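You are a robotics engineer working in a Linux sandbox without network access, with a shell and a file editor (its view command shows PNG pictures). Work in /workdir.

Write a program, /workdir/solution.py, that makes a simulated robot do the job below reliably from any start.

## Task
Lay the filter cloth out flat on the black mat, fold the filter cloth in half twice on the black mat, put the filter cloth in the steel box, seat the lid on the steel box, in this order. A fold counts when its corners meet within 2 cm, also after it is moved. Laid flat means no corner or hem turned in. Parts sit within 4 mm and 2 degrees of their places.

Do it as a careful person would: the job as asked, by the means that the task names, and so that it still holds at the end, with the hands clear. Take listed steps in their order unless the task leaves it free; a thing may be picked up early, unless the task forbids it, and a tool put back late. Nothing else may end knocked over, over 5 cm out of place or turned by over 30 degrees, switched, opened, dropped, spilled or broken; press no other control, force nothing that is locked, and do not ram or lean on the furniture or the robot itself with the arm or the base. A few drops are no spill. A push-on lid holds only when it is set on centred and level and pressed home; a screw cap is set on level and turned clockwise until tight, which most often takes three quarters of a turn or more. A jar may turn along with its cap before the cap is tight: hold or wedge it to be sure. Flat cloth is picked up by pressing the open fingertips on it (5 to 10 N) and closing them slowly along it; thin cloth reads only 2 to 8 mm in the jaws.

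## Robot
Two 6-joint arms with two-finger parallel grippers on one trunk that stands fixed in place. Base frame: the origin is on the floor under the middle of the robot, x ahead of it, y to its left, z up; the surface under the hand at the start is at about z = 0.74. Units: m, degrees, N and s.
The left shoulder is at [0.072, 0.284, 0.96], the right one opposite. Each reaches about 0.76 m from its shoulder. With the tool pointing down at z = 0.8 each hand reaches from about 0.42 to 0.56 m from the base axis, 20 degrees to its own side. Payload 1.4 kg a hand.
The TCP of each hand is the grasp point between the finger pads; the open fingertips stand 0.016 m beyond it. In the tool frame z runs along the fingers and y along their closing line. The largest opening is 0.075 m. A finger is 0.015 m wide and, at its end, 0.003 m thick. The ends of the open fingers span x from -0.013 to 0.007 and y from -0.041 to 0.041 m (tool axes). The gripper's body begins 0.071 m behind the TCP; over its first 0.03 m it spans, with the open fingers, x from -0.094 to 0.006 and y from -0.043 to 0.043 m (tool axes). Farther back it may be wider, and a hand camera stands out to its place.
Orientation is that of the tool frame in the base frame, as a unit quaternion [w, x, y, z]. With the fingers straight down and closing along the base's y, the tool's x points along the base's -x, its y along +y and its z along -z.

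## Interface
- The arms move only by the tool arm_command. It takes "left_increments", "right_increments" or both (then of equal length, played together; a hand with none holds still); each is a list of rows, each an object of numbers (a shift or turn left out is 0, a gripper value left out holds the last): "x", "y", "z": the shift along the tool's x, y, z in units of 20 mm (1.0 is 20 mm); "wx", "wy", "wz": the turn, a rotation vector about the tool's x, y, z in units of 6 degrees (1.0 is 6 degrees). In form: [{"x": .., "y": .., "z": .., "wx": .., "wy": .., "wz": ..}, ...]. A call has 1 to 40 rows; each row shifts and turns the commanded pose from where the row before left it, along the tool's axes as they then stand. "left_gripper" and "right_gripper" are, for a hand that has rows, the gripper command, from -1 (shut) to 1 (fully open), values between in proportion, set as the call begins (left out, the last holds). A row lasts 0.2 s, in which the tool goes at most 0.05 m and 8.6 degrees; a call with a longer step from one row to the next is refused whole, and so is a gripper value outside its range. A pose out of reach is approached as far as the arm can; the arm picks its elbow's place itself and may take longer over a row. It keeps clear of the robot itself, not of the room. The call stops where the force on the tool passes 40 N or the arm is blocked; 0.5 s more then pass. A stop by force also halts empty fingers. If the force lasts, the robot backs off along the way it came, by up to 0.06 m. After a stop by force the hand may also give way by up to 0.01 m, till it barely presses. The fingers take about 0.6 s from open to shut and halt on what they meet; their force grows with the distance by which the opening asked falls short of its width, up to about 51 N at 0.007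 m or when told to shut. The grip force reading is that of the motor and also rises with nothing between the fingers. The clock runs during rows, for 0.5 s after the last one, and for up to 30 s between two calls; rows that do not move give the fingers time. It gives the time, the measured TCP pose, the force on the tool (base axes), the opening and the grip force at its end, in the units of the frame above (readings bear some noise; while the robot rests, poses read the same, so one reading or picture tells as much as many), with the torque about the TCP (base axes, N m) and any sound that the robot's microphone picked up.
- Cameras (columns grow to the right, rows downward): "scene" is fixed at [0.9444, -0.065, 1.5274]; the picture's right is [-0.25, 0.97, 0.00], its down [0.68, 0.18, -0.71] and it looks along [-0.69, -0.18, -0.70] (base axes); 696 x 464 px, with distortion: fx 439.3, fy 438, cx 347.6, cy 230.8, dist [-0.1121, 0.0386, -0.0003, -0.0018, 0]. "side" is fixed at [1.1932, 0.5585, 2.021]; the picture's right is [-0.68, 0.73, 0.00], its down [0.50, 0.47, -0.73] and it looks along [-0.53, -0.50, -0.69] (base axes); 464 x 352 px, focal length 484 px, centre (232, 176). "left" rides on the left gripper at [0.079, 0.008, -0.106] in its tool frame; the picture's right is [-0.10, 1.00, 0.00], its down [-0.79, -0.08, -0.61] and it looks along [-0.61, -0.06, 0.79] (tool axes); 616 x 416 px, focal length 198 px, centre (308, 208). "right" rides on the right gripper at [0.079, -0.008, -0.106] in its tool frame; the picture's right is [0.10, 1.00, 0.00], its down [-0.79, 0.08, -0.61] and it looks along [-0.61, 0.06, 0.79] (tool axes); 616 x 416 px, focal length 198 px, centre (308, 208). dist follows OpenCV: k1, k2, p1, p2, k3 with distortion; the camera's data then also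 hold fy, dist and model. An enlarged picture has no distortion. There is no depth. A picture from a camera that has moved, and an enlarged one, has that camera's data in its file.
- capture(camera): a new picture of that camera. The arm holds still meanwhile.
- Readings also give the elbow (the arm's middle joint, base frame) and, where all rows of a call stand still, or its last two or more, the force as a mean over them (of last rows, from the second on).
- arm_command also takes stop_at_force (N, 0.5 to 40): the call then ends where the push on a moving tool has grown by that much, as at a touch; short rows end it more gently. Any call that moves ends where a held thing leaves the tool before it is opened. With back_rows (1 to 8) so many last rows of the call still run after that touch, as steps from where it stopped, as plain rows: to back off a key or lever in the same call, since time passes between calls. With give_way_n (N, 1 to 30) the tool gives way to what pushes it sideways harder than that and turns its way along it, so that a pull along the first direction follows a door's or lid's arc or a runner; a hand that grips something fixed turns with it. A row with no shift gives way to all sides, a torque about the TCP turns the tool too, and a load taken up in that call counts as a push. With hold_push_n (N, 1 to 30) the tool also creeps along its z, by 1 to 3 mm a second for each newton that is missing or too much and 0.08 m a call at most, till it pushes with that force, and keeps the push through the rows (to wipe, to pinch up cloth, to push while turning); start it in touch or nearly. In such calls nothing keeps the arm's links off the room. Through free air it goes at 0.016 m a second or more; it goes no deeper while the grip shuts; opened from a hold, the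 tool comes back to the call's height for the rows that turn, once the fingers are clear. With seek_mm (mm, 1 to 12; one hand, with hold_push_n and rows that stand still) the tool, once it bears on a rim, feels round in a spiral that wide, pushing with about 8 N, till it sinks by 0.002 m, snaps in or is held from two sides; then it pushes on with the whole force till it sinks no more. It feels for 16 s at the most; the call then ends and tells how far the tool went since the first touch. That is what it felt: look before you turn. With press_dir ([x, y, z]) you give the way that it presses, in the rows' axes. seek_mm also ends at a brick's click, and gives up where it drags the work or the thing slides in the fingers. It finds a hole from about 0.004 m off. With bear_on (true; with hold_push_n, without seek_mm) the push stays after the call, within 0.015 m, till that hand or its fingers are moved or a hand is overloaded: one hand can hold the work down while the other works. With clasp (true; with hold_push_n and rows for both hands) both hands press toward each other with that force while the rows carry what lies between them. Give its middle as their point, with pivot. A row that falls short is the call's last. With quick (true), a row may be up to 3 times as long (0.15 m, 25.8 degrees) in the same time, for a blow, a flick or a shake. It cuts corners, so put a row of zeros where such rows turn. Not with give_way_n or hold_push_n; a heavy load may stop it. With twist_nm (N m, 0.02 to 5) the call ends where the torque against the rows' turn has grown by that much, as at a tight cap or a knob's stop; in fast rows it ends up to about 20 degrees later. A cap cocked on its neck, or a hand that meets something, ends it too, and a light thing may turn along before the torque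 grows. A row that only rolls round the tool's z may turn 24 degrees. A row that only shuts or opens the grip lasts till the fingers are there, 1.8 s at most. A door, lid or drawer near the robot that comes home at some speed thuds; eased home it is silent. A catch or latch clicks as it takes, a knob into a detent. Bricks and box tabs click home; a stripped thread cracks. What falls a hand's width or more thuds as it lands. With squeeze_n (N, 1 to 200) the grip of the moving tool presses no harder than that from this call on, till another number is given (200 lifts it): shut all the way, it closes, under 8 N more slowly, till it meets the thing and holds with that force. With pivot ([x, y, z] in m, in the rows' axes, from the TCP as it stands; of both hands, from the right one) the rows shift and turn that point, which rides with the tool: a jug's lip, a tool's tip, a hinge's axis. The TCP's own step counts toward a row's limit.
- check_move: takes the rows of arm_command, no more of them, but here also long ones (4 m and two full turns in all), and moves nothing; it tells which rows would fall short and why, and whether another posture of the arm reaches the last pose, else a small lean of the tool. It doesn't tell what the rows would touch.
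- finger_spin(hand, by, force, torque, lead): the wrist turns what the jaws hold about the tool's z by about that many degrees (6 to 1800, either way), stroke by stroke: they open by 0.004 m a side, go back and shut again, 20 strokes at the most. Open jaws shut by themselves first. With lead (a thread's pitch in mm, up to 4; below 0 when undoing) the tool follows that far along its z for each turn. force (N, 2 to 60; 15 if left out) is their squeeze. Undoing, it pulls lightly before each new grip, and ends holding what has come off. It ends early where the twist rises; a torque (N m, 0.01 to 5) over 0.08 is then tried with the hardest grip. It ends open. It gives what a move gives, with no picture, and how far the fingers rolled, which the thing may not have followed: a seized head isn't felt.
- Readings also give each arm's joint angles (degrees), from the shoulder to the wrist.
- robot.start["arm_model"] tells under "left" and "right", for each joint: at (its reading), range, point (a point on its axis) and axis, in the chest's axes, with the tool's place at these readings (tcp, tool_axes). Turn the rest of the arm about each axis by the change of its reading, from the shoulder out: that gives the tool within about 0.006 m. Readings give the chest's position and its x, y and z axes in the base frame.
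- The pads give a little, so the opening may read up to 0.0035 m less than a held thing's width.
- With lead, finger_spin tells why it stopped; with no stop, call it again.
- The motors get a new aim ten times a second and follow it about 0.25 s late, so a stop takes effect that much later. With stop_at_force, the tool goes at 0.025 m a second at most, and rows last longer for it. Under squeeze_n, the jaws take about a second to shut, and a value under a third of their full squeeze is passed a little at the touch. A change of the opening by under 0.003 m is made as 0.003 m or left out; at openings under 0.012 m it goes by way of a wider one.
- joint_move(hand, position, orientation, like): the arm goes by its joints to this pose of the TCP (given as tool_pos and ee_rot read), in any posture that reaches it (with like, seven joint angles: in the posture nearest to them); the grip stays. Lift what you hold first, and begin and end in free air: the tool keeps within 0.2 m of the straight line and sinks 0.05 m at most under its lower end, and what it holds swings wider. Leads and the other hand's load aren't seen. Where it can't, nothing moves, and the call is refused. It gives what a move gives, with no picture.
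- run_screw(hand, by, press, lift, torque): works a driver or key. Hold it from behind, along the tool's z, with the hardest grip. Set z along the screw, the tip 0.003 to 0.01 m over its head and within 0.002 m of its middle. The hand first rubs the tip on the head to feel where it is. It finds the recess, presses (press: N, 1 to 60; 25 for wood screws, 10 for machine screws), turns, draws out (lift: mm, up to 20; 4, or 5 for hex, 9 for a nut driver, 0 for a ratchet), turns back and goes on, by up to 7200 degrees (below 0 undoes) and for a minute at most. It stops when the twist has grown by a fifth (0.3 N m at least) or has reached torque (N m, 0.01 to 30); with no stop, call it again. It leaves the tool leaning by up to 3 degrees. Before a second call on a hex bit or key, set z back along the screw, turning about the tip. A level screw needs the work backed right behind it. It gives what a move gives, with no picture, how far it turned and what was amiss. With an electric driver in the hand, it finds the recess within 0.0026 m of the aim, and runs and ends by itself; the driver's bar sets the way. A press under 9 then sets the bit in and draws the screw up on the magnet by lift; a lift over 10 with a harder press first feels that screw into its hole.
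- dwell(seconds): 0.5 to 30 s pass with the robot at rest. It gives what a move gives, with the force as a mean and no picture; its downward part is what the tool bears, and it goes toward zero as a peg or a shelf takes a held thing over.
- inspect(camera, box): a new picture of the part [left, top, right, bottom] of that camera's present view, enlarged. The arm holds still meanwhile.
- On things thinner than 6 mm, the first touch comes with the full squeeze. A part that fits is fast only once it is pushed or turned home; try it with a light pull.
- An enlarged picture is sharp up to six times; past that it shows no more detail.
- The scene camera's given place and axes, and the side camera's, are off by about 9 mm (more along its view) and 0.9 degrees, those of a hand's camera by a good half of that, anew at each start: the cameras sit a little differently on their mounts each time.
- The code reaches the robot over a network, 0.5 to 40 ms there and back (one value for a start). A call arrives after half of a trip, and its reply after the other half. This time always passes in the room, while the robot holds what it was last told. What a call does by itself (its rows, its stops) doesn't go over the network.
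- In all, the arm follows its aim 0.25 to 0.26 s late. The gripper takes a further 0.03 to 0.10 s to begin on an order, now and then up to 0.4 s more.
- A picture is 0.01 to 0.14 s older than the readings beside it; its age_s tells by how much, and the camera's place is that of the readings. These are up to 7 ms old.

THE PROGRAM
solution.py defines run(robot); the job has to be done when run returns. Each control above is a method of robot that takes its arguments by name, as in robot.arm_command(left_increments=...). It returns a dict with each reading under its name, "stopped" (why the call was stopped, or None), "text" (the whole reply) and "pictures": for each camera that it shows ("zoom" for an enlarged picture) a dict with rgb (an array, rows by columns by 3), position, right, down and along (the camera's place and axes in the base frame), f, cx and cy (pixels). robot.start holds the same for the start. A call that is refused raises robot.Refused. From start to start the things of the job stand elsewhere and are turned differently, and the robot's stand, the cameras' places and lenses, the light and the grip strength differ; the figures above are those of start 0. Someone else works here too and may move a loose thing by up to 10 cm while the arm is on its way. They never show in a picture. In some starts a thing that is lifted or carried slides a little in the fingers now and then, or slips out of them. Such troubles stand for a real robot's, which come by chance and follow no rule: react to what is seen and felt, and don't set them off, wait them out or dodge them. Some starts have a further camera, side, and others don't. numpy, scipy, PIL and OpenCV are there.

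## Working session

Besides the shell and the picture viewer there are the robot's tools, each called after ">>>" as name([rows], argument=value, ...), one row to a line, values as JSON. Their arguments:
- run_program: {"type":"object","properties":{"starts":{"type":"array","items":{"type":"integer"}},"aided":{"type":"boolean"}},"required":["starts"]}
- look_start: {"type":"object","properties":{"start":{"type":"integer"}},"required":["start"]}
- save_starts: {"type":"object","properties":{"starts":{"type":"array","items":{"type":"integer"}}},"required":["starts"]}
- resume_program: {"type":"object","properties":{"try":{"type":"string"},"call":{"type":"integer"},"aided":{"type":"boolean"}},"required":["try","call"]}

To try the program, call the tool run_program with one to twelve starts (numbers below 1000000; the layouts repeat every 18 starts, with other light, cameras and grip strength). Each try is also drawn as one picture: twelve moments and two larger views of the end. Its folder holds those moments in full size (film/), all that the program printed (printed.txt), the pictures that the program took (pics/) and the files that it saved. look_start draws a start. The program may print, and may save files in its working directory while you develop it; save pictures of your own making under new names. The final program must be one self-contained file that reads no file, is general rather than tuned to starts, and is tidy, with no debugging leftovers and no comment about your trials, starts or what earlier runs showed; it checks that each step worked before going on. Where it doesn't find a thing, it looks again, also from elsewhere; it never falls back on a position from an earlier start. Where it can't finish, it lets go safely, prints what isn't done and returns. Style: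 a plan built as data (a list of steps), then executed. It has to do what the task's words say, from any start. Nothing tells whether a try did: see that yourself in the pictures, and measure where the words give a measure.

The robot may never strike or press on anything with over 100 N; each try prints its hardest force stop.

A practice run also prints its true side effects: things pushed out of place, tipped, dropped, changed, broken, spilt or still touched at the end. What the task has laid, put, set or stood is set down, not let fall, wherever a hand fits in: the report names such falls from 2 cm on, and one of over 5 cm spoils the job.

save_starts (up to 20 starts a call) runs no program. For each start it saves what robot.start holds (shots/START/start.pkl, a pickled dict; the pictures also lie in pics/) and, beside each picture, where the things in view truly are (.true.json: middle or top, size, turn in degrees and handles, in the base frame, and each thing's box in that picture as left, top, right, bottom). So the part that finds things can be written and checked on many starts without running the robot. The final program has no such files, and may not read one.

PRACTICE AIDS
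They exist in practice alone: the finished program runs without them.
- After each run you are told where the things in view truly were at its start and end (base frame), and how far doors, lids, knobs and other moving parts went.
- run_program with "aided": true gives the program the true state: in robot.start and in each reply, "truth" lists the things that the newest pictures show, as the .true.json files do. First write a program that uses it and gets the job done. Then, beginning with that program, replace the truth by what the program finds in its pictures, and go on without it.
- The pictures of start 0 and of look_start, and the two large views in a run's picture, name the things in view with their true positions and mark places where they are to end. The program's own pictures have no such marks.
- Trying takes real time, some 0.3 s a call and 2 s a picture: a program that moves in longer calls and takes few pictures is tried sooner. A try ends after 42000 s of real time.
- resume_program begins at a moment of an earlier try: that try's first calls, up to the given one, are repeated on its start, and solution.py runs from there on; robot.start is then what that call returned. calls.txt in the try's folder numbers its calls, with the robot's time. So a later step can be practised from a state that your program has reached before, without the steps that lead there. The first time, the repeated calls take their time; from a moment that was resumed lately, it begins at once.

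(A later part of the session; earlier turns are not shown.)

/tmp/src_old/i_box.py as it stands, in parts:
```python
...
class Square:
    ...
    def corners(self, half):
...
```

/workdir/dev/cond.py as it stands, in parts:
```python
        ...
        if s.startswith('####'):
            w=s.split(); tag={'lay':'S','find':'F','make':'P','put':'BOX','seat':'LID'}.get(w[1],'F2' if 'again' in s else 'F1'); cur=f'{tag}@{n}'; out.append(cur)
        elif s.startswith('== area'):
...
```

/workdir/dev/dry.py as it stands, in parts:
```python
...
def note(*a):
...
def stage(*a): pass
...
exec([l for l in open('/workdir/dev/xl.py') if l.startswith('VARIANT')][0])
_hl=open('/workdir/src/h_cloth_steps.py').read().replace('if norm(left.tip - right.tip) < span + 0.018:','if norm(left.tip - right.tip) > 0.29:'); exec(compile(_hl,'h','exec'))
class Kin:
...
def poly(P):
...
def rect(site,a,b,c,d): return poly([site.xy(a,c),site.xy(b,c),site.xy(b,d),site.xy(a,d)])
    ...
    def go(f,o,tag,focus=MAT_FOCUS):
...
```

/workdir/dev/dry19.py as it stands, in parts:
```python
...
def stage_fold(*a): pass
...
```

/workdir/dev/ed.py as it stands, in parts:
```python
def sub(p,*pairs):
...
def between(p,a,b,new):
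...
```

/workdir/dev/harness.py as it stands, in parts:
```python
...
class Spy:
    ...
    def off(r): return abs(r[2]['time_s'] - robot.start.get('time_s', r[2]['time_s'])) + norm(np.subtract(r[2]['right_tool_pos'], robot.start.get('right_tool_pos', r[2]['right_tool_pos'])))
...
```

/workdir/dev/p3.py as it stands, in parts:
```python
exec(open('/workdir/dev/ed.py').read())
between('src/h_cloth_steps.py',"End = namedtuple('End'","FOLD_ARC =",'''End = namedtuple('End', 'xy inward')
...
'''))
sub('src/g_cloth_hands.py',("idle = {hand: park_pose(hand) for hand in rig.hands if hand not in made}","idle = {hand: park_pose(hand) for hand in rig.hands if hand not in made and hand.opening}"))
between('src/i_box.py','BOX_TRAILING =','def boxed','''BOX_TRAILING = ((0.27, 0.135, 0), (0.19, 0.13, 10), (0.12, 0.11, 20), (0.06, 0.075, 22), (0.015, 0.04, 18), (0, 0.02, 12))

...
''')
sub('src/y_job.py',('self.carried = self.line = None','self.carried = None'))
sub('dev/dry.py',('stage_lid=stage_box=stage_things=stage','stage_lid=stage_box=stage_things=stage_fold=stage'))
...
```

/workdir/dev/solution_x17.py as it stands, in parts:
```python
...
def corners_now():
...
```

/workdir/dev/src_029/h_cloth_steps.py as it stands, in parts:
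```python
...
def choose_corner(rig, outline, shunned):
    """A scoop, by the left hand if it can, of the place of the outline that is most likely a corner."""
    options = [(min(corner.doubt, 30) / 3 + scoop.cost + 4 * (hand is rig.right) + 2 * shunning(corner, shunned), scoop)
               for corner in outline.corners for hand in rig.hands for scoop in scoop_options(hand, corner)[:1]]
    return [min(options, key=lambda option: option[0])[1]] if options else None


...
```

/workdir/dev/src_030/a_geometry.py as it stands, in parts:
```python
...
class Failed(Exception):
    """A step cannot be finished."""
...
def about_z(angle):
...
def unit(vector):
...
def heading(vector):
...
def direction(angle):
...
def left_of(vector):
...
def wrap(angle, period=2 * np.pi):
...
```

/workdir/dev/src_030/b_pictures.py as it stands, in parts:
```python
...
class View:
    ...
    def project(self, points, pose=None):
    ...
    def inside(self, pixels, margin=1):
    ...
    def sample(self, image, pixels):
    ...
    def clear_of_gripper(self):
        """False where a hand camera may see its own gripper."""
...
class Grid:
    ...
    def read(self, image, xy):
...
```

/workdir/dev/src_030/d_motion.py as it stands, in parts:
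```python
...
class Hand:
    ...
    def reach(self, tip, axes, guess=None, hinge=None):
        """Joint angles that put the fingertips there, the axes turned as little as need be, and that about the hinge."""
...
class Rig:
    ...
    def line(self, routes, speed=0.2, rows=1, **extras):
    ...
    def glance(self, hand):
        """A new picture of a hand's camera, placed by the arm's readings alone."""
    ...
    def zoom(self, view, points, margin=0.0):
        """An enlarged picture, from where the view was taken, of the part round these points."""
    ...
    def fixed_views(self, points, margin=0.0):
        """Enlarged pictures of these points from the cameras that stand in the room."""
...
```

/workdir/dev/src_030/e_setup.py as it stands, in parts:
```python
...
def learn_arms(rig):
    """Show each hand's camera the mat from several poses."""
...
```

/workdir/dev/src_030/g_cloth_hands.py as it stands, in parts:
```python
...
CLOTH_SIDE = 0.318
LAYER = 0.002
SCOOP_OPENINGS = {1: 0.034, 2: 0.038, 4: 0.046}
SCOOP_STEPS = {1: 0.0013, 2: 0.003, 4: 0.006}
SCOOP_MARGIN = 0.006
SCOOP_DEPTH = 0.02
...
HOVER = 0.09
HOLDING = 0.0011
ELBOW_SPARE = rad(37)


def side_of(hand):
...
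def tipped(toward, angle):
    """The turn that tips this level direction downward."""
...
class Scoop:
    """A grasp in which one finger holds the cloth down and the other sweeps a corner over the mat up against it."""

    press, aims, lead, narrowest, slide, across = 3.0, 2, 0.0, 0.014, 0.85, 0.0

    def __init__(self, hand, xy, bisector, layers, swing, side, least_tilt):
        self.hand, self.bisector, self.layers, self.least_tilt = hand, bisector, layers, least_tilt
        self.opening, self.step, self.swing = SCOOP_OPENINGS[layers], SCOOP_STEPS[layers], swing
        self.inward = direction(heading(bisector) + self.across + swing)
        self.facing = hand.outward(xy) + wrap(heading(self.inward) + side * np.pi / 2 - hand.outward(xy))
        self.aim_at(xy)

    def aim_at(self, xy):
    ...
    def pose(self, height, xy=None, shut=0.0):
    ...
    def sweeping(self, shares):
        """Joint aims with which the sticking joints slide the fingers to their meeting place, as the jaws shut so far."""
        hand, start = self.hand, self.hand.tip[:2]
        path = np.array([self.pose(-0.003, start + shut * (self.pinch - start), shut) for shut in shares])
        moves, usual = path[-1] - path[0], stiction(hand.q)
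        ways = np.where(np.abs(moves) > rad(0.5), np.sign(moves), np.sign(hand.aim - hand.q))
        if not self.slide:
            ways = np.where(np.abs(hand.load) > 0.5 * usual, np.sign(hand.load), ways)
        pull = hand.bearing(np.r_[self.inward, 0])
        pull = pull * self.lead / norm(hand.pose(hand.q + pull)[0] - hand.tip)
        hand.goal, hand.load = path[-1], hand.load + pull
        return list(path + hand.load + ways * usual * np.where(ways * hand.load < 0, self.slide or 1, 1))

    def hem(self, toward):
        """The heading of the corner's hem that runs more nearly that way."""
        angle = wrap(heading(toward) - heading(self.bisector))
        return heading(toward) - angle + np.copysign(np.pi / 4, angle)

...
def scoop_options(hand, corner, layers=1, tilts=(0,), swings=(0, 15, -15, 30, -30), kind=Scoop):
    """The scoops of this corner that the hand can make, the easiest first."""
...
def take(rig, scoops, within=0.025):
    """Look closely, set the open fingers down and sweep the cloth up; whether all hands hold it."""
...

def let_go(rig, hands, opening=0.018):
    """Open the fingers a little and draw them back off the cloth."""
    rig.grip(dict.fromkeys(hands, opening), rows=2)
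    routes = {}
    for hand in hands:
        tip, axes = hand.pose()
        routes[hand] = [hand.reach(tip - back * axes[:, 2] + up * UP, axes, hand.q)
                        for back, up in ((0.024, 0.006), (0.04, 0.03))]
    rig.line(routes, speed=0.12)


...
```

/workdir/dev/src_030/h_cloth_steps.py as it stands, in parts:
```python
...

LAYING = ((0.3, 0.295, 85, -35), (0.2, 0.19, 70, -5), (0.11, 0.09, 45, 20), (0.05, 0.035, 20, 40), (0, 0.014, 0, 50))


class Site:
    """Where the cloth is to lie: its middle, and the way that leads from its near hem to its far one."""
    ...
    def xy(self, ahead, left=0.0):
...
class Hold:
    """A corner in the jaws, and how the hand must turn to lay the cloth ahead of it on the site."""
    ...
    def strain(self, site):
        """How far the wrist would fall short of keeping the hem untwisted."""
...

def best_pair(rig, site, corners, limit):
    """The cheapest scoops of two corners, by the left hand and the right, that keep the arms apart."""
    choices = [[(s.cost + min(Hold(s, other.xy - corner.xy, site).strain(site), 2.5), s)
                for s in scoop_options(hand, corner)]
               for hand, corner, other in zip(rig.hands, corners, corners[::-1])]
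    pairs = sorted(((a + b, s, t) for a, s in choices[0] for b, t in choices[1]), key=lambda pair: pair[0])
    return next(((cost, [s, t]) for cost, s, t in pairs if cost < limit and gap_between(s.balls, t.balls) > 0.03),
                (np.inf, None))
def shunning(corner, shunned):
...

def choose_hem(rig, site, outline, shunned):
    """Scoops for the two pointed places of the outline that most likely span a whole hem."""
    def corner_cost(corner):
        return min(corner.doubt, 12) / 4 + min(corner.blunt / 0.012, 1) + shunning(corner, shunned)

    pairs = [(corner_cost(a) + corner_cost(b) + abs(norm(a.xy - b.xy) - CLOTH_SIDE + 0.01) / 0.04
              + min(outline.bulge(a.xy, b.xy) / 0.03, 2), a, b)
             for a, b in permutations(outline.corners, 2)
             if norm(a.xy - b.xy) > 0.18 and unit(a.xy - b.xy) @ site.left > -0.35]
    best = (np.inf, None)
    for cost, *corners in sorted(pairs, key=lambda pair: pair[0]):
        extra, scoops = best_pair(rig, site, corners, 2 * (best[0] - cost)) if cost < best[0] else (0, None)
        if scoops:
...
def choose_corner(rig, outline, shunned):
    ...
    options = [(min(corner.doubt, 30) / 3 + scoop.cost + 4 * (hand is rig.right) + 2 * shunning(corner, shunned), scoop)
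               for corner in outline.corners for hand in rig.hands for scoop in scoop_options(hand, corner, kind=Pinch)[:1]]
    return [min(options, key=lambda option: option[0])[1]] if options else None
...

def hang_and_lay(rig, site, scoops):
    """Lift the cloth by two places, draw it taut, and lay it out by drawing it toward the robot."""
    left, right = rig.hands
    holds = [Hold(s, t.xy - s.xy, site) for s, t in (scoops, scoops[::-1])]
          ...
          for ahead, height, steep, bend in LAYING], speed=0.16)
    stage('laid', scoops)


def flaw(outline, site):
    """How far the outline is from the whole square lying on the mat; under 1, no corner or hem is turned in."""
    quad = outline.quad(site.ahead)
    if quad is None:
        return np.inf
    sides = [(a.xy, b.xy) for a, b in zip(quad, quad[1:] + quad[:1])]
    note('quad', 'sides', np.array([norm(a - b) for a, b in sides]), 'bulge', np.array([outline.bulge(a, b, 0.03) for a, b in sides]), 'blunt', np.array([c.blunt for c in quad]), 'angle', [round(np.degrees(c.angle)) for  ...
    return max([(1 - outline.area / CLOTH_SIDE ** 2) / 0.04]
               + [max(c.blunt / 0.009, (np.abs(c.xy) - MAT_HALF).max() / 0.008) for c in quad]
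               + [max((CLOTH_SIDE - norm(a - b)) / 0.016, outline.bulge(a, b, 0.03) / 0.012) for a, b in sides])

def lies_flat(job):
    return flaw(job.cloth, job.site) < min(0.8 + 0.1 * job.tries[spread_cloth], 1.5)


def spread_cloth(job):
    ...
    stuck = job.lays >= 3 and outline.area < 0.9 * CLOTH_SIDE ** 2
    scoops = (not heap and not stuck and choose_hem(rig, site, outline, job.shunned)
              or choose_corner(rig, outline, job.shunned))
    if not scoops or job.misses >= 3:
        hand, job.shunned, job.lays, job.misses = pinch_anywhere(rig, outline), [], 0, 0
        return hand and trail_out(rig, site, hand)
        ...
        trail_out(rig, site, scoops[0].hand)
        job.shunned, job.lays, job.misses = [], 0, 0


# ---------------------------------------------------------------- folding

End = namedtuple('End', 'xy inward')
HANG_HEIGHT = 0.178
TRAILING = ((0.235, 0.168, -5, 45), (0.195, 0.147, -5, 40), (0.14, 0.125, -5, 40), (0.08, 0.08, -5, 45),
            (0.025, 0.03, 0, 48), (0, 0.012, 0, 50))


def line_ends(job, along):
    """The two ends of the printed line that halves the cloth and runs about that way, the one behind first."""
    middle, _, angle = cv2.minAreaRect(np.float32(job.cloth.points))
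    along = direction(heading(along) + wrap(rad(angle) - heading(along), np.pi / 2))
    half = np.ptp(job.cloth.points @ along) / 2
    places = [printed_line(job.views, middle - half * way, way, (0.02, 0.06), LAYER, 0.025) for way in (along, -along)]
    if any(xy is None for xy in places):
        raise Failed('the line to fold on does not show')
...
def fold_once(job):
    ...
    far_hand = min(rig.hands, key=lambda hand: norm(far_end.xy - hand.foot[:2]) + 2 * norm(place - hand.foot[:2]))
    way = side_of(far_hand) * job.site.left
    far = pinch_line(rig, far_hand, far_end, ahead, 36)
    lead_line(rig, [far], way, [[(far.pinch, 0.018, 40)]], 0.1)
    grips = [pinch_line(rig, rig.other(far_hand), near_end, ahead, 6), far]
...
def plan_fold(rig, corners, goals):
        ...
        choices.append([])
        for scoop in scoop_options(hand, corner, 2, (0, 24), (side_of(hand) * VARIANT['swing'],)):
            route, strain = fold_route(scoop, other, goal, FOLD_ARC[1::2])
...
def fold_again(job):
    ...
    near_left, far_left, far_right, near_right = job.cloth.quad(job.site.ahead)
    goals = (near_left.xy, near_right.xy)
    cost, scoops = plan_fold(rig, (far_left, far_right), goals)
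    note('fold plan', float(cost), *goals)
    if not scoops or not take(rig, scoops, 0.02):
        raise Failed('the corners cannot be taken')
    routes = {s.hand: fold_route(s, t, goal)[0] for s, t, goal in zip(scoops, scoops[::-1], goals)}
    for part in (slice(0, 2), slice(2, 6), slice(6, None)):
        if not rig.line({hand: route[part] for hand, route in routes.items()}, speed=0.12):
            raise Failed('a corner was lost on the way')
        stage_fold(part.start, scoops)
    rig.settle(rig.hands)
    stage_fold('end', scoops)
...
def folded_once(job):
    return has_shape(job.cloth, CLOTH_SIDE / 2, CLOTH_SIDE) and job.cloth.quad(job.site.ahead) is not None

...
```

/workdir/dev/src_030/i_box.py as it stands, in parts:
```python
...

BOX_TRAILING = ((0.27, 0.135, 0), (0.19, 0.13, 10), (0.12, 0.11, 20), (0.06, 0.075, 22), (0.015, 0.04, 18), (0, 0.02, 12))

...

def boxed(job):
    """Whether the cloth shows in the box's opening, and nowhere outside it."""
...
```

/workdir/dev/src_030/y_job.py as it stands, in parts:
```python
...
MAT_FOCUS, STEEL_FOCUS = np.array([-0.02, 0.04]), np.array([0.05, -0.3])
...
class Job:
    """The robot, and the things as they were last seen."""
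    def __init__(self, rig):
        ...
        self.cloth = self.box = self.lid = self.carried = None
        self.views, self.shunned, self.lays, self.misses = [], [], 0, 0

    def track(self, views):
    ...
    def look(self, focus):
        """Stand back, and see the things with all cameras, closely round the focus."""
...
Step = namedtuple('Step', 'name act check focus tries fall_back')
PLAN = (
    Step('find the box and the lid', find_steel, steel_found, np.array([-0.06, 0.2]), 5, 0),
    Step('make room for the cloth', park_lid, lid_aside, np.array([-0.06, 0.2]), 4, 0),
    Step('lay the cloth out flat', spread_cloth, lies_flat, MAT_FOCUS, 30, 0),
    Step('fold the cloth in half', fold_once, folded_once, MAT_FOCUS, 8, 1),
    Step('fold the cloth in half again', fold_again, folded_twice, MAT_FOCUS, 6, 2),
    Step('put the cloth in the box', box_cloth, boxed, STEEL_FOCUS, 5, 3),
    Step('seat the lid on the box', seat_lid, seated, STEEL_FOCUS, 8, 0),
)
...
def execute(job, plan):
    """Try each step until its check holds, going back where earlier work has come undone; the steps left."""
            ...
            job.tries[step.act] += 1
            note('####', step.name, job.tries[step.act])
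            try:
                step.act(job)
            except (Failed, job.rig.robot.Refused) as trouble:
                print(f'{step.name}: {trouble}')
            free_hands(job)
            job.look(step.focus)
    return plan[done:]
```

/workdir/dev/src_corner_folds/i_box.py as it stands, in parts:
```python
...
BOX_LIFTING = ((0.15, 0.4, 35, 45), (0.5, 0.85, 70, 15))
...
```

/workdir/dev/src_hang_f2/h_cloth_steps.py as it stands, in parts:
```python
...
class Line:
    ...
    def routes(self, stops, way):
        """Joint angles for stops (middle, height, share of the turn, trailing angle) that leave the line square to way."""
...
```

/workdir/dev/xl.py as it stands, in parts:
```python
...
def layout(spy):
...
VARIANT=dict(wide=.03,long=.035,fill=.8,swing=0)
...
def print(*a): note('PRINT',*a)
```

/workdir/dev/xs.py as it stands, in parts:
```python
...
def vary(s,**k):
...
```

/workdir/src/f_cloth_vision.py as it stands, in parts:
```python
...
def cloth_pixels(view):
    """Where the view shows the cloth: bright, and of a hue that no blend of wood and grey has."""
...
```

```bash
cd /workdir && cat dev/an55.py; python3 dev/cond.py $(ls runs|grep -E '^0(26|29)')
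```

```text
exec(open('/workdir/dev/load.py').read())
import os,re
ims=[]
for run in sys.argv[1:]:
    L=Log(run); txt=open(f'runs/{run}/notes.txt').read().split('\n')
    i=next((k for k,l in enumerate(txt) if '#### fold the cloth in half 1' in l),None)
    if i is None: continue
    n0=int(re.match(r'\[(\d+)',txt[i])[1])
    looks=[ns for ns in L.looks() if len(ns)>=4 and L.by[ns[0]]['name']=='capture' and L.by[ns[-1]]['name'] in('inspect','capture')]
    a=[ns for ns in looks if ns[0]<=n0][-1]; b=next((ns for ns in looks if ns[0]>n0+15),None)
    hang=next((int(re.match(r'\[(\d+)',l)[1]) for l in txt[i:] if ' hanging ' in l),None)
    if hang is None: continue
    F=lambda C:((C-[0,0,MAT_Z])*1e3).round().astype(int).tolist()
    print(run); print('  flat',F(L.corners(a))); print('  hang',F(L.corners([hang,hang-1]))); print('  laid',F(L.corners(b)))
_start1 F@12=28 S@26.=39 S@45.h=87 S@70.h=97 F1@99..=50[13,28] F2@142.=25[7,25,31,35,41,51] BOX@182.=28[9,17,21,24,28,36]
_start10 F@12=27 S@26.=37 S@45.h=48 S@74.h=97 S@100.h=99 F1@127..=51[3,12] F2@170.{stopped in row 11 (right hand): the arm was blo}<a corner was lost on the way>{the right forearm leant on something,up to 9 N}{the right forearm leant on something,up to 8 N}=45[8,9,233,233,239,240]
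_start12 F@12=28 S@26.=39 S@45..h=64 S@81.h=99 F1@110..=51[9,15] F2@149.=25[8,13,15,15,16,18] BOX@190.=28[10,11,18,31,42,47]
_start13 F@12=25 S@26.=36 S@45.h=52 S@74.h=97 S@99.h=99 F1@127..=50[6,17] F2@178.=26[9,10,16,18,19,19] BOX@220.=27[17,21,25,26,29,42]
_start14 F@12=29 S@26.=44 S@48.{stopped in row 2 (right hand): the held thing l}.h=65 S@84.h=100 F1@113.{stopped in row 4 (left hand): the force on the }.=51[4,11] F2@152.=26[9,11,11,17,17,25] BOX@195...<the folded cloth cannot be t>=24[6,20,25,26,26,40]
_start15 F@12=22 S@26.=42 S@45.h=60 S@71.h=95 S@97.h=99 S@123.h=99 F1@153.{stopped in row 3 (left hand): the held thing le}..=51[12,18] F2@220.=29[25,73,94,163,174,197] BOX@265.=26[22,51,71,158,179,199]
_start17 F@12=29 S@26.=51 S@45.h=64 S@70..h=63 S@106.h=96 S@130.h=99 S@156.{stopped in row 3 (left hand): the force on the }<a corner was lost on the way>=96
_start2 F@12=27 S@26.=40 S@45.h=98 S@72.h=100 F1@97..=49[15,15] F2@136{stopped in row 3 (left hand): the held thing le}..=28[32,45,73,198,202,227] BOX@187.=27[32,38,67,176,182,212]
_start4 F@12=27 S@26.=43 S@45.h=61 S@70.h=100 F1@100..=50[9,10] F2@151.=28[19,93,98,126,135,153] BOX@192.=27[16,18,70,77,86,94]
_start5 F@12=29 S@26.=48 S@45.h=85 S@72.h=98 F1@99..=51[2,8] F2@150.=25[9,11,12,165,166,169] BOX@193.=29[14,53,66,151,174,179]
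_start7 F@12=30 S@26.=31 S@45...h=44 S@98.h=97 F1@124..=50[6,21] F2@163.=27[10,22,27,140,160,160] BOX@205.=27[16,22,33,35,53,64]
_start8 F@12=28 S@26.=31 S@45.=38 S@64.h=52 S@93.h=81 S@118.h{stopped in row 8 (left hand): the held thing le}<a corner was lost on the way>=61 S@146.=34
_start1 F@12=28 S@26.=30 S@47.=44 S@68..h=76 S@95..h=81 S@122..h=84 S@150.=45
_start10 F@12=27 S@26.=36 S@47..h=63 S@77..h=99 F1@106=49[5,22] F2@157..=26[5,15,16,21,21,22] BOX@190.=21[15,16,22,28,28,30] BOX@216.=23[17,24,31,38,40,42] BOX@242<no quad>=23[17,24,31,38,40,42] BOX@249<no quad>=23[17,24,31,38,40,42] BOX@256<no quad>=23[17,24,31,38,40,42] BOX@263<no quad>=23[17,24,31,38,40,42] BOX@270<no quad>=23[17,24,31,38,40,42]
_start12 F@12=28 S@26.=45 S@47..h=79 S@77..h=96 S@109..h=100 F1@140=51[10,18] F2@191..=26[7,15,16,16,17,21] BOX@222.=21[10,38,38,39,68,70] BOX@249.=25[13,19,19,30,36,46] BOX@276.=25[15,22,24,24,34,46] BOX@302.=27[22,29,37,49,55,71] BOX@328.=26[27,31,35,46,50,58]
_start13 F@12=25 S@26.=39 S@47..h=96 S@76..h=99 F1@104=52[18,31] F2@156..=26[5,17,18,26,38,40] BOX@187.=26[13,13,18,20,21,25] BOX@213<no quad>=26[13,13,18,20,21,25] BOX@220<no quad>=26[13,13,18,20,21,25] BOX@227<no quad>=26[13,13,18,20,21,25] BOX@234<no quad>=26[13,13,18,20,21,25] BOX@241<no quad>=26[13,13,18,20,21,25] BOX@248<no quad>=26[13,13,18,20,21,25]
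_start14 F@12=29 S@26.=33 S@50...h=64 S@92..h=100 F1@125=51[21,28] F2@168..=26[8,17,24,26,27,29] BOX@199.=22[18,21,25,27,29,44] BOX@225.=27[22,35,128,130,145,151] BOX@252<no quad>=27[22,35,128,130,145,151] BOX@259<no quad>=27[22,35,128,130,145,151] BOX@266<no quad>=27[22,35,128,130,145,151] BOX@273<no quad>=27[22,35,128,130,145,151] BOX@280<no quad>=27[22,35,128,130,145,151]
_start15 F@12=22 S@26.=20 S@47.=37 S@68.=37 S@94..h=64 S@125..h=69 S@153..h=99 F1@181=51[7,12] F1@232. F1@254. F1@271. F1@291. F1@308. F1@326(aim)
_start16 F@12=29 S@26.=41 S@47..h=56 S@77..h=90 S@105..h=88 S@133.=41 S@154..h=60
_start2 F@12=27 S@26.=40 S@47..h=52 S@77..h=97 F1@105=51[6,10] F1@152. F1@169. F1@186. F1@203. F1@220. F1@237. F1@255. F1@272. F1@289. F1@306.
_start4 F@12=27 S@26.=33 S@47..h=57 S@75..h=88 S@109..h=97 F1@137<the line cannot be taken>=92[279,313]
_start5 F@12=29 S@26.=39 S@50..h=79 S@79..h=89 S@111..h=93 S@141..h=99 F1@171=50[27,32] F1@222. F1@241. F1@260. F1@277. F1@297. F1@314. F1@333. F1@350.
_start7 F@12=30 S@26.=35 S@47..h=45 S@77..h=91 S@106..h=98 F1@135=51[12,21] F1@178. F1@195. F1@212. F1@229. F1@246. F1@263(aim) F1@265. F1@282. F1@299. F1@316.
_start9 F@12=33 S@26.=30 S@47..h=51 S@76..h=97 F1@108=50[5,10] F2@147..=50[7,10,314,320,323,329]..=27[7,11,13,13,14,16] BOX@202.=26[13,13,15,16,17,26] BOX@229.=25[15,17,27,27,31,38] BOX@255.=28[6,13,43,46,55,59] BOX@281.=22[33,47,51,56,82,91] BOX@307<no quad>=22[33,47,51,56,82,91] BOX@314<no quad>=22[33,47,51,56,82,91] BOX@321<no quad>=22[33,47,51,56,82,91]
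```

```bash
cd /workdir && cp -r src dev/src_032 && cat dev/ed.py && cat > /tmp/e1.py <<'EOF'
exec(open('/workdir/dev/ed.py').read())
sub('src/g_cloth_hands.py',
("""SCOOP_OPENINGS = {1: 0.034, 2: 0.038, 4: 0.046}
SCOOP_STEPS = {1: 0.0013, 2: 0.003, 4: 0.006}
""","""SCOOP_OPENINGS = {1: 0.034, 2: 0.04, 4: 0.05}
SCOOP_STEPS = {1: 0.0013, 2: 0.0024, 4: 0.0055}
SCOOP_LEADS = {1: 0.0, 2: 0.008, 4: 0.009}
"""),
("HOLDING = 0.0011\n","HOLDING = 0.0011\nDOUBLED = 0.00205\n"),
("""    press, aims, lead, narrowest, slide, across = 3.0, 2, 0.0, 0.014, 0.85, 0.0
""","""    press, aims, narrowest, slide, across = 3.0, 2, 0.014, 0.85, 0.0
"""),
("""        self.opening, self.step, self.swing = SCOOP_OPENINGS[layers], SCOOP_STEPS[layers], swing
""","""        self.opening, self.step, self.lead = SCOOP_OPENINGS[layers], SCOOP_STEPS[layers], SCOOP_LEADS[layers]
        self.swing = swing
"""),
("""        if not self.slide:
            ways = np.where(np.abs(hand.load) > 0.5 * usual, np.sign(hand.load), ways)
""",""),
("self.slide or 1, 1))","self.slide, 1))"),
("""    def hem(self, toward):
""","""    def lifting(self, stops):
        \"\"\"Joint angles for stops that are so far inward of the pinch, so high, and point so far toward the cloth.\"\"\"
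        route = [self.hand.q]
        for inward, height, lean in stops:
            route.append(self.hand.reach(at(self.pinch + inward * self.bisector, height),
                                         tipped(self.bisector, -rad(lean)) @ self.axes, route[-1], self.axes[:, 0]))
        return route[1:]

    def hem(self, toward):
"""),
("""def let_go(rig, hands, opening=0.018):
""","""def left_behind(rig, scoop):
    \"\"\"Whether a layer still lies on the mat where the corner was, now that the hand has lifted it off.\"\"\"
    view = rig.glance(scoop.hand)
    along, aside = (part.reshape(-1, 1) for part in np.meshgrid(np.arange(0.008, 0.036, 0.002), np.linspace(-0.8, 0.8, 9)))
    spots = scoop.xy + along * (scoop.bisector + aside * left_of(scoop.bisector))
    pixels = view.project(np.c_[spots, np.full(len(spots), MAT_Z)])
    seen = view.inside(pixels) & (view.sample(np.float32(view.clear_of_gripper()), pixels) > 0.5)
    share = view.sample(np.float32(cloth_pixels(view)), pixels) @ seen / max(seen.sum(), 20)
    return stage_left(scoop, share, seen.mean(), share > 0.2)


def lay_back(rig, scoops):
    \"\"\"Put scooped corners back where they lay.\"\"\"
    rig.line({s.hand: [s.pose(0.035, s.pinch, 1), s.pose(0.01, s.xy + SCOOP_DEPTH * s.bisector, 1)] for s in scoops}, speed=0.1)
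    let_go(rig, [scoop.hand for scoop in scoops])


def let_go(rig, hands, opening=0.018):
"""))
sub('src/h_cloth_steps.py',
("""def best_pair(rig, site, corners, limit):
    \"\"\"The cheapest scoops of two corners, by the left hand and the right, that keep the arms apart.\"\"\"
    choices = [[(s.cost + min(Hold(s, other.xy - corner.xy, site).strain(site), 2.5), s)
                for s in scoop_options(hand, corner)]
               for hand, corner, other in zip(rig.hands, corners, corners[::-1])]
""","""def best_pair(job, corners, limit):
    \"\"\"The cheapest scoops of two corners, by the left hand and the right, that keep the arms apart.\"\"\"
    def cost(hold):
        return hold.scoop.cost + min(hold.strain(job.site), 2.5) + 3 * (turn_over and not hold.flips)

    turn_over = job.cloth.area > 0.9 * CLOTH_SIDE ** 2 and tucked_under(job)
    choices = [[(cost(Hold(s, other.xy - corner.xy, job.site)), s) for s in scoop_options(hand, corner)]
               for hand, corner, other in zip(job.rig.hands, corners, corners[::-1])]
"""),
("""def choose_hem(rig, site, outline, shunned):
    \"\"\"Scoops for the two pointed places of the outline that most likely span a whole hem.\"\"\"
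    def corner_cost(corner):
        return min(corner.doubt, 12) / 4 + min(corner.blunt / 0.012, 1) + shunning(corner, shunned)

""","""def choose_hem(job):
    \"\"\"Scoops for the two pointed places of the outline that most likely span a whole hem.\"\"\"
    def corner_cost(corner):
        return min(corner.doubt, 12) / 4 + min(corner.blunt / 0.012, 1) + shunning(corner, job.shunned)

    outline = job.cloth
"""),
("unit(a.xy - b.xy) @ site.left > -0.35]","unit(a.xy - b.xy) @ job.site.left > -0.35]"),
("best_pair(rig, site, corners, 2 * (best[0] - cost))","best_pair(job, corners, 2 * (best[0] - cost))"),
("scoop_options(hand, corner, kind=Pinch)[:1]","scoop_options(hand, corner)[:1]"),
("""    \"\"\"Lift the cloth by two places, draw it taut, and lay it out by drawing it toward the robot.\"\"\"
""","""    \"\"\"Lift the cloth by two places, draw it taut, and lay it out toward the robot; where tips may be tucked under.\"\"\"
"""),
("""    stage('laid', scoops)

""","""    stage('laid', scoops)
    return [hold.hand.tip[:2] for hold in holds if hold.hand.width > DOUBLED and not hold.flips]

"""),
("""    \"\"\"How far the outline is from the whole square lying on the mat; under 1, no corner or hem is turned in.\"\"\"
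    quad = outline.quad(site.ahead)
    if quad is None:
        return np.inf
""","""    \"\"\"How far the outline is from the whole square lying on the mat; under 1, no hem is turned in.\"\"\"
    if outline.area < 0.8 * CLOTH_SIDE ** 2:
        return np.inf
    quad = outline.quad(site.ahead)
"""),
("[max(c.blunt / 0.009, (np.abs(c.xy) - MAT_HALF).max() / 0.008) for c in quad]","[max(c.blunt / 0.024, (np.abs(c.xy) - MAT_HALF).max() / 0.008) for c in quad]"),
("""def lies_flat(job):
    return flaw(job.cloth, job.site) < min(0.8 + 0.1 * job.tries[spread_cloth], 1.5)
""","""def turned_tips(job):
    \"\"\"The corners of the open cloth whose tips stand up or are turned in, the worst first.\"\"\"
    allowed = 0.0095 + 0.0005 * min(job.tries[straighten_tip], 6)
    return sorted((corner for corner in job.cloth.quad(job.site.ahead)
                   if corner.blunt > allowed + 0.002 * sum(norm(corner.xy - xy) < 0.06 for xy in job.straightened)),
                  key=lambda corner: -corner.blunt)


def tucked_under(job):
    \"\"\"Whether a tip is turned in that was doubled in the jaws, and can be got at only from the other side.\"\"\"
    return any(norm(corner.xy - xy) < 0.06 for corner in turned_tips(job) for xy in job.tucked)


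def lies_open(job):
    return flaw(job.cloth, job.site) < min(0.8 + 0.05 * job.tries[spread_cloth], 1.3) and not tucked_under(job)


def lies_flat(job):
    return lies_open(job) and not turned_tips(job)
"""),
("choose_hem(rig, site, outline, job.shunned)","choose_hem(job)"),
("""    if not scoops or job.misses >= 3:
""","""    job.straightened = []
    if not scoops or job.misses >= 3:
"""),
("""        hang_and_lay(rig, site, scoops)
""","""        job.tucked = hang_and_lay(rig, site, scoops)
"""),
("""        job.shunned, job.lays, job.misses = [], 0, 0

""","""        job.shunned, job.lays, job.misses = [], 0, 0


def straighten_tip(job):
    \"\"\"Scoop up a tip that is turned in, let the cloth's weight bend it back, and lay it down again.\"\"\"
    rig, corner = job.rig, turned_tips(job)[0]
    options = [scoop for hand in rig.hands for scoop in scoop_options(hand, corner)]
    job.straightened.append(corner.xy)
    scoop = min(options, key=lambda scoop: scoop.cost, default=None)
    if not scoop or not take(rig, [scoop], 0.02):
        raise Failed('the tip cannot be taken')
    if scoop.hand.width > DOUBLED:
        job.tucked.append(corner.xy)
    rig.line({scoop.hand: scoop.lifting(STRAIGHTENING)}, speed=0.12)
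    stage('mended', [scoop])
    let_go(rig, [scoop.hand])

"""),
("(0, 0.014, 0, 50))\n","(0, 0.014, 0, 50))\nSTRAIGHTENING = ((0.008, 0.035, 20), (0.045, 0.075, 40), (0.09, 0.085, 40), (0.045, 0.072, 40), (0.01, 0.036, 40),\n                 (0, 0.022, 40))\n"),
("""    way = side_of(far_hand) * job.site.left
""","""    way = side_of(far_hand) * job.site.left
    job.hem_side = -side_of(far_hand)
"""),
("(side_of(hand) * VARIANT['swing'],)","(0,)"),
("""    goals = (near_left.xy, near_right.xy)
""","""    goals = [corner.xy + 0.005 * corner.inward for corner in (near_left, near_right)]
"""),
("""    if not scoops or not take(rig, scoops, 0.02):
        raise Failed('the corners cannot be taken')
""","""    for scoop in scoops or []:
        scoop.step *= STEEPER[job.tries[fold_again] % 3]
    if not scoops or not take(rig, scoops, 0.02):
        raise Failed('the corners cannot be taken')
"""),
("""    for part in (slice(0, 2), slice(2, 6), slice(6, None)):
        if not rig.line({hand: route[part] for hand, route in routes.items()}, speed=0.12):
            raise Failed('a corner was lost on the way')
        stage_fold(part.start, scoops)
""","""    lifted = rig.line({hand: route[:2] for hand, route in routes.items()}, speed=0.12)
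    if not lifted or left_behind(rig, scoops[job.hem_side < 0]):
        lay_back(rig, scoops)
        raise Failed('a layer was left behind')
    if not rig.line({hand: route[2:] for hand, route in routes.items()}, speed=0.12):
        raise Failed('a corner was lost on the way')
"""),
(" and job.cloth.quad(job.site.ahead) is not None",""),
("End = namedtuple('End', 'xy inward')\n","End = namedtuple('End', 'xy inward')\nSTEEPER = (0.7, 1.0, 1.35)\n"),
)
between('src/i_box.py',"BOX_TRAILING =","def boxed(job)",'''BOX_LIFTING = ((0.008, 0.03, 5), (0.03, 0.06, 10))
BOX_HANGING = ((0.1, 0.14, 30), (0.16, 0.235, 40), (0.16, 0.27, 20))
BOX_TRAILING = ((0.165, 0.27), (0.15, 0.2), (0.07, 0.135), (0.02, 0.07), (0, 0.025))


def box_cloth(job):
    """Scoop up the four loose corners together, hang the cloth by them, and trail it along the box's diagonal."""
    rig, box, hand = job.rig, job.box, job.rig.right
    corner = job.cloth.quad(job.site.ahead)[0 if job.hem_side > 0 else 3]
    options = [scoop for scoop in scoop_options(hand, corner, 4, (0,), (0,)) if direction(scoop.facing) @ job.site.ahead > 0]
    for scoop in options:
        scoop.step *= STEEPER[job.tries[box_cloth] % 3]
    if not options or not take(rig, options[:1], 0.02):
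        raise Failed('the folded cloth cannot be taken')
    scoop = options[0]
    if not rig.line({hand: scoop.lifting(BOX_LIFTING)}, speed=0.1) or left_behind(rig, scoop):
        lay_back(rig, [scoop])
        raise Failed('a layer was left behind')
    yaw = wrap(box.yaw + np.pi / 4 - heading(scoop.bisector), np.pi / 2)
    way = -direction(heading(scoop.bisector) + yaw)
    route = scoop.lifting(BOX_HANGING)
    for back, height in BOX_TRAILING:
        route.append(hand.reach(at(stage_target(box, scoop) + (0.085 - back) * way, height),
                                tipped(way, rad(20)) @ about_z(yaw) @ scoop.axes, route[-1], np.r_[left_of(way), 0]))
    for part in (slice(0, 4), slice(4, None)):
        if not rig.line({hand: route[part]}, speed=0.14) or hand.width < HOLDING:
            raise Failed('the cloth was lost on the way')
        stage_fold(part.start, [scoop])
    let_go(rig, [hand], 0.022)


''')
sub('src/y_job.py',
("        self.views, self.shunned, self.lays, self.misses = [], [], 0, 0\n","        self.views, self.shunned, self.tucked, self.straightened = [], [], [], []\n        self.lays = self.misses = self.hem_side = 0\n"),
("""    Step('lay the cloth out flat', spread_cloth, lies_flat, MAT_FOCUS, 30, 0),
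    Step('fold the cloth in half', fold_once, folded_once, MAT_FOCUS, 8, 1),
    Step('fold the cloth in half again', fold_again, folded_twice, MAT_FOCUS, 6, 2),
    Step('put the cloth in the box', box_cloth, boxed, STEEL_FOCUS, 5, 3),
""","""    Step('spread the cloth out', spread_cloth, lies_open, MAT_FOCUS, 40, 0),
    Step('lay its corners flat', straighten_tip, lies_flat, MAT_FOCUS, 24, 1),
    Step('fold the cloth in half', fold_once, folded_once, MAT_FOCUS, 10, 2),
    Step('fold the cloth in half again', fold_again, folded_twice, MAT_FOCUS, 12, 3),
    Step('put the cloth in the box', box_cloth, boxed, STEEL_FOCUS, 10, 4),
"""))
EOF
python3 /tmp/e1.py && cat dev/dry.py | head -80; cat dev/build.py
```

```text
def sub(p,*pairs):
    p='/workdir/'+p; s=open(p).read()
    for a,b in pairs:
        assert s.count(a)==1,(p,a,s.count(a)); s=s.replace(a,b)
    open(p,'w').write(s)
def between(p,a,b,new):
    p='/workdir/'+p; s=open(p).read(); i=s.index(a); j=s.index(b,i+1) if b else len(s)
    open(p,'w').write(s[:i]+new+s[j:])
# dry.py layout.. : kinematic dry run of the cloth steps with scripted outlines
exec(open('/workdir/dev/load.py').read())
VERB='-v' in sys.argv
def note(*a):
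    if VERB or a[0] in('fold plan','box plan','knob tilt','folded'): print('   ',*a)
def stage(*a): pass
stage_lid=stage_box=stage_things=stage_fold=stage_scoop=stage_variant=stage
exec([l for l in open('/workdir/dev/xl.py') if l.startswith('VARIANT')][0])
_hl=open('/workdir/src/h_cloth_steps.py').read().replace('if norm(left.tip - right.tip) < span + 0.018:','if norm(left.tip - right.tip) > 0.29:'); exec(compile(_hl,'h','exec'))
class Kin:
    Refused=RuntimeError
    def __init__(s,start):
        s.start=start; s.t=0; s.least=.008; s.q={h:rad(np.array(start[h+'_joint angles'])[[0,1,3,4,5,6]]-[0,0,0,0,90,0])*JOINT_SIGNS[h] for h in HANDS}; s.c={h:q.copy() for h,q in s.q.items()}; s.w=dict.fromkeys(HANDS,.075); s.rig=None; s.worst={}
    def reply(s):
        r=dict(stopped=None,text='',time_s=s.t)
        for h in HANDS:
            r[h+'_joint angles']=np.insert(np.degrees(s.q[h]*JOINT_SIGNS[h])+[0,0,0,0,90,0],2,0); r[h+'_grip_width']=s.w[h]; r[h+'_wrist_force']=np.zeros(3)
        return r
    def arm_command(s,**k):
        n=len(k.get('left_increments') or k['right_increments']); assert 0<n<=40; s.t+=.2*n+.5
        import inspect; who='/'.join([f.function for f in inspect.stack(0) if f.function not in('arm_command','command','play','line','<module>')][:2])
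        for i in range(n):
            for h in HANDS:
                if h+'_increments' in k:
                    row=k[h+'_increments'][i]; tcp,A=chain(s.c[h])[3:]; d=.02*np.array([row[a] for a in 'xyz']); w=rad(6)*np.array([row[a] for a in('wx','wy','wz')]); assert norm(d)<=.05 and norm(w)<=rad(8.6)
                    s.c[h]=solve_chain(tcp+A@d,A@turn(w)); st=stiction(s.q[h]); s.q[h]=np.clip(s.q[h],s.c[h]-st,s.c[h]+st)
            if min(x.pose(s.q[x.name])[0][2] for x in s.rig.hands)<MAT_Z-.004: continue
            B=[x.balls(s.q[x.name]) for x in s.rig.hands]
            for key,v in [('arms',gap_between(*B))]+[('crowd'+x.name[0],-x.crowding(s.q[x.name]).max()) for x in s.rig.hands]+[(nm,min(t.gaps(b).min() for b in B)) for nm,t in s.rig.obstacles.items()]: s.worst[key]=min(s.worst.get(key,(9,'')),(v,who+(f' {[int(s.rig.obstacles[key].gaps(b).argmin()) for b in B]}' if key in s.rig.obstacles else f' {s.rig.hands[key[-1]=="r"].crowding(s.q[HANDS[key[-1]=="r"]]).argmax()}' if key[0]=='c' else '')+f' {np.degrees(s.q[HANDS[key!="crowdl"]]).round()}'))
        for h in HANDS:
            if h+'_gripper' in k: s.w[h]=max((k[h+'_gripper']+1)/2*.075,s.least)
        return s.reply()
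    def dwell(s,seconds): s.t+=seconds; return s.reply()
    def report(s,tag): print(f'  {tag} t={s.t:.0f}',{k:(round(float(v)*1e3),w) for k,(v,w) in s.worst.items() if v<(-.004 if k[0]=='c' else .03 if k=='arms' else .012)}); s.worst={}
def poly(P):
    m=np.zeros(TABLE_GRID.xy.shape[:2],np.uint8); cv2.fillPoly(m,[np.int32(TABLE_GRID.cell(np.array(P))[:,::-1]*16)],1,shift=4); return Outline(m)
NOW=[None]
def cloth_outline(v): return NOW[0]
Rig.look=Rig.zoom=Rig.glance=lambda s,*a:None
def printed_line(views,xy,*a): return xy
Rig.fixed_views=lambda s,*a:[]
def make(n):
    st=pickle.load(open(f'/workdir/shots/{n}/start.pkl','rb')); T={t['name']:t for t in json.load(open(f'/workdir/shots/{n}/pics/000_scene.true.json'))['things']}; m=T['black mat']
    sv=Survey(st,np.array(m['top'][:2]),rad(m['yaw']+90)); r=Kin(st); rig=r.rig=Rig(r,sv)
    sq=lambda t,*a:Square((np.array(t['centre'])-m['top'])@about_z(rad(m['yaw']+90)),rad(t['yaw']-m['yaw']),*a)
    rig.obstacles.update(box=sq(T['steel box'],.103,.048),lid=sq(T['steel lid'],.105,.008),knob=sq(T['steel lid'],.014,.035))
    return r,rig
def rect(site,a,b,c,d): return poly([site.xy(a,c),site.xy(b,c),site.xy(b,d),site.xy(a,d)])
Rig.close_views=lambda s,*a:[]
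def fit_lid(v,l): return l
def fit_box(v,b): return b
def hide(v,l): return v
def rim_shows(*a): return False
Rig.look=Rig.zoom=Rig.glance=lambda s,*a:None
def _look(s,focus):
    s.rig.travel({hand: watch_pose(hand, focus) for hand in s.rig.hands}); s.cloth=NOW[0]; s.track([])
Job.look=_look
if __name__=='__main__':
  for n in [int(a) for a in sys.argv[1:] if a[0]!='-']:
    r,rig=make(n); job=Job(rig); site=job.site; h=.159; print(n,site.middle); t0=time.time(); job.box,job.lid=rig.obstacles['box'],rig.obstacles['lid']
    def go(f,o,tag,focus=MAT_FOCUS):
        if o is not None: job.cloth=NOW[0]=o
        try: f(job)
        except Failed as e: print('  FAILED',e)
        free_hands(job); job.look(focus); r.report(tag)
    job.look(MAT_FOCUS); r.report('start')
    if not lid_aside(job):
        r.least=.031; go(park_lid,None,'park'); job.lid=parking_place(job); job.look(MAT_FOCUS); r.least=.008; print('  aside',lid_aside(job))
    if '-s' in sys.argv:
      go(spread_cloth,poly([(-.07,.26),(-.2,.37),(-.08,.45),(.02,.36)]),'trail')
      job.misses=3; go(spread_cloth,poly(job.box.middle+np.array([(-.07,.07),(-.07,-.07),(.07,-.07),(.07,.07)])),'anywhere')
      for tag,o in (('tri',poly([(-.13,.28),(-.13,-.15),(.09,.07)])),('sq',rect(site,-h,h,-h,h))): go(spread_cloth,o,tag)
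    go(fold_once,rect(site,-h,h,-h,h),'fold1'); c=folding_place(job)-[CLOTH_SIDE/2,0]
    go(fold_again,poly(c+np.array([(0,-.081),(.324,-.081),(.324,.081),(0,.081)])),'fold2')
    go(box_cloth,poly(c+np.array([(0,-.081),(.16,-.081),(.16,.081),(0,.081)])),'box',STEEL_FOCUS)
    if '-l' in sys.argv:
      r.least=.031; go(seat_lid,None,'lid',STEEL_FOCUS); job.lid=Square(job.box.middle,job.box.yaw,LID_HALF,LID_ON_BOX); job.look(STEEL_FOCUS); print('  seated',seated(job)); r.report('check'); go(seat_lid,None,'relid',STEEL_FOCUS)
    print('  cpu',round(time.time()-t0))
# build.py exp.py [run_dir call]...  -> dev solution ; build.py final -> final solution
import sys,glob,pickle,base64,zlib
src=''.join(open(f).read() for f in sorted(glob.glob('/workdir/src/[a-y]_*.py')))
if sys.argv[1]=='final':
    out=''.join(l for l in (src+open('/workdir/src/z_run.py').read()).splitlines(True) if not l.lstrip().startswith(('note(','stage(','stage_')))
else:
    res=None
    if len(sys.argv)>2:
        R=[]
        for run,n in zip(sys.argv[2::2],map(int,sys.argv[3::2])):
            D=pickle.load(open(f'/workdir/runs/{run}/log.pkl','rb'))
            st={k:v for k,v in D['start'].items() if k not in('pictures','text')}; T={t['name']:t for t in st.get('truth') or []}
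            for e in D['log']:
                if e['n']<=n: st.update({k:v for k,v in e['reply'].items() if k not in('pictures','text')}); T.update({t['name']:t for t in e['reply'].get('truth') or []})
            st['truth']=list(T.values())
            if 'mat' not in st: st['mat']=next((t for t in D['start'].get('truth',[]) if t['name']=='black mat'),None)
            R.append((n,D['states'][n],st))
        res=base64.b64encode(zlib.compress(pickle.dumps(R))).decode()
    out=src+open('/workdir/dev/harness.py').read()+f'RESUME={res!r}\n'+open('/workdir/dev/xl.py').read()+open('/workdir/dev/xc.py').read()+open('/workdir/dev/xs.py').read()+open(sys.argv[1]).read()
compile(out,'s','exec');open('/workdir/solution.py','w').write(out)
```

```bash
cd /workdir && cat > /tmp/e2.py <<'EOF'
exec(open('/workdir/dev/ed.py').read())
sub('src/y_job.py',
("""            note('####', step.name, job.tries[step.act])
""","""            note('####', step.name, job.tries[step.act])
            focus = step.focus
"""),
("""                print(f'{step.name}: {trouble}')
""","""                print(f'{step.name}: {trouble}')
                focus = MAT_FOCUS if step.fall_back else focus
"""),
("            job.look(step.focus)\n","            job.look(focus)\n"))
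sub('dev/dry.py',
("class Kin:","def left_behind(*a): return False\ndef stage_target(b,s): return b.middle\nclass Kin:"),
("    go(fold_once,rect(site,-h,h,-h,h),'fold1')","""    if '-m' in sys.argv:
      for a,b in ((-1,1),(1,1),(1,-1),(-1,-1)):
        r.least=.0019; P=[site.xy(h*x,h*y) for x,y in ((-1,1),(1,1),(1,-1),(-1,-1))]; k=((-1,1),(1,1),(1,-1),(-1,-1)).index((a,b)); P=P[k:]+P[:k]
        go(straighten_tip,poly([P[0]+.02*unit(P[1]-P[0])]+P[1:]+[P[0]+.02*unit(P[3]-P[0])]),f'mend{k}'); r.least=.008
    go(fold_once,rect(site,-h,h,-h,h),'fold1')"""))
EOF
python3 /tmp/e2.py
cat > dev/x20.py <<'EOF'
VIRTUAL=[False]
def stage_variant(s,tried):
    if s.layers==4 and not tried: vary(s,step=(.004,.0055,.007),opening=(.048,.056),lead=(.006,.012))
def stage_left(s,share,seen,verdict):
    n=SPY[0].n; C=corners_now(); t=s.hand.tip-[0,0,MAT_Z]; k=np.argsort(norm(C-t,axis=1))[:s.layers]
    missed=bool((C[k][:,2]<.025).any()); note('   LEFT',f'pic{n} share {share:.2f} seen {seen:.2f} missed {missed} tool',(C[k]-t)@s.hand.pose()[1],'z',C[k][:,2])
    return missed
def stage_target(box,s): return s.xy+.111*s.bisector if VIRTUAL[0] else box.middle
def box_trial(job):
    VIRTUAL[0]=job.rig.time<290; box_cloth(job)
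    if VIRTUAL[0]: raise Failed('virtual')
plain_look=Job.look
def zoom_look(job,focus):
    plain_look(job,focus); rig=job.rig
    if job.tries[fold_once] and job.cloth.area>.012 and job.cloth.area<.058 and job.lays==0:
        Q=job.cloth.quad(job.site.ahead); ks=((0,1) if job.hem_side>0 else (3,2))[:1+(job.cloth.area>.04)]
        for k in ks:
            n=SPY[0].n+1; [rig.zoom(v,[at(Q[k].xy+.02*Q[k].inward)],.055) for v in job.views[:2]]; rig.fixed_views([at(Q[k].xy+.02*Q[k].inward)],.055); note('   zooms',n,Q[k].xy)
Job.look=zoom_look
def fold_first(job):
    job.lays=0; fold_once(job)
def experiment(spy,rig,resumed):
    global TIME_LIMIT,fold_once
    TIME_LIMIT=420; n=layout(spy); RNG[0]=np.random.default_rng(2000+n); learn_arms(rig)
    first=fold_once
    def fold_once(job): job.lays=0; first(job)
    plan=[s._replace(act={first:fold_once,box_cloth:box_trial}.get(s.act,s.act)) for s in PLAN]
    note('LEFT UNDONE',[s.name for s in execute(Job(rig),plan)])
EOF
sed -i "s/tag={'lay':'S',/tag={'spread':'S','lay':'M' if 'corners' in s else 'S',/" dev/cond.py
time python3 dev/dry.py 1 2 5 10 12 4 -m -s 2>&1 | cut -c1-260
```

```text
1 [0.034 0.025]
  start t=3 {}
  trail t=37 {}
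  anywhere t=65 {}
  tri t=99 {}
  sq t=131 {}
  mend0 t=154 {}
  mend1 t=179 {}
  mend2 t=205 {}
  mend3 t=228 {}
  fold1 t=285 {}
    fold plan 2.2755555555557594 [-0.124  0.147] [-0.124 -0.007]
  fold2 t=314 {}
  box t=345 {}
  cpu 18
2 [-0.046  0.025]
  start t=3 {}
  trail t=37 {}
  anywhere t=65 {}
  tri t=100 {'crowdl': (-7, 'lead/hang_and_lay 24 [ -2.  51. 123. -13. -74.   4.]')}
  sq t=134 {'crowdl': (-7, 'lead/hang_and_lay 26 [ -4.  40. 113.   8. -74. -52.]'), 'crowdr': (-6, 'lead/hang_and_lay 34 [ -6.  36. 111.  33.  58.  63.]'), 'box': (7, 'lead/hang_and_lay [21, 18] [ -6.  36. 111.  33.  58.  63.]')}
  mend0 t=156 {}
  mend1 t=182 {}
  mend2 t=207 {}
  mend3 t=230 {}
  fold1 t=286 {}
    fold plan 3.208888888889136 [-0.204  0.147] [-0.204 -0.007]
  fold2 t=315 {}
  box t=346 {}
  cpu 18
5 [-0.016  0.025]
  start t=4 {}
  trail t=37 {}
  anywhere t=64 {}
  tri t=100 {'crowdl': (-6, 'lead/hang_and_lay 26 [  4.  30. 131.  -2. -70. -60.]')}
  sq t=133 {}
  mend0 t=155 {}
  mend1 t=181 {}
  mend2 t=207 {}
  mend3 t=229 {}
  fold1 t=289 {}
    fold plan 2.2755555555558122 [-0.174  0.097] [-0.174 -0.057]
  fold2 t=319 {}
  box t=353 {}
  cpu 17
10 [0.034 0.025]
  start t=3 {}
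  trail t=37 {}
  anywhere t=66 {}
  tri t=102 {}
  sq t=136 {'crowdr': (-8, 'lead/hang_and_lay 34 [  5.  33. 110.  10.  72.  56.]'), 'box': (5, 'lead/hang_and_lay [21, 18] [  5.  33. 110.  10.  72.  56.]')}
  mend0 t=158 {}
  mend1 t=184 {}
  mend2 t=210 {}
  mend3 t=232 {}
  fold1 t=289 {'arms': (30, 'grip/let_go [ 57.  65.  52.  60.  -5. -57.]')}
    fold plan 2.4400000000001807 [-0.124  0.093] [-0.124 -0.061]
  fold2 t=318 {}
  box t=354 {}
  cpu 15
12 [-0.016  0.025]
  start t=3 {}
  trail t=36 {}
  anywhere t=64 {}
  tri t=100 {'crowdl': (-7, 'lead/hang_and_lay 26 [  4.  29. 132.  -4. -70. -72.]')}
  sq t=132 {}
  mend0 t=154 {}
  mend1 t=179 {}
  mend2 t=205 {}
  mend3 t=227 {}
  fold1 t=288 {}
    fold plan 2.2755555555556883 [-0.174  0.097] [-0.174 -0.057]
  fold2 t=317 {}
  box t=352 {}
  cpu 16
4 [-0.046  0.025]
  start t=3 {}
  trail t=37 {}
  anywhere t=65 {}
  tri t=100 {}
  sq t=136 {'crowdl': (-7, 'lead/hang_and_lay 26 [ -4.  39. 114.   8. -73. -53.]'), 'crowdr': (-11, 'lead/hang_and_lay 34 [ -7.  40. 106.  40.  60.  62.]'), 'box': (2, 'lead/hang_and_lay [21, 18] [ -7.  40. 106.  40.  60.  62.]')}
  mend0 t=157 {}
  mend1 t=183 {}
  mend2 t=208 {}
  mend3 t=231 {}
  fold1 t=287 {}
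    fold plan 3.208888888889036 [-0.204  0.147] [-0.204 -0.007]
  fold2 t=316 {}
  box t=347 {}
  cpu 16
real	1m41.362s
user	1m40.429s
sys	0m0.256s
```

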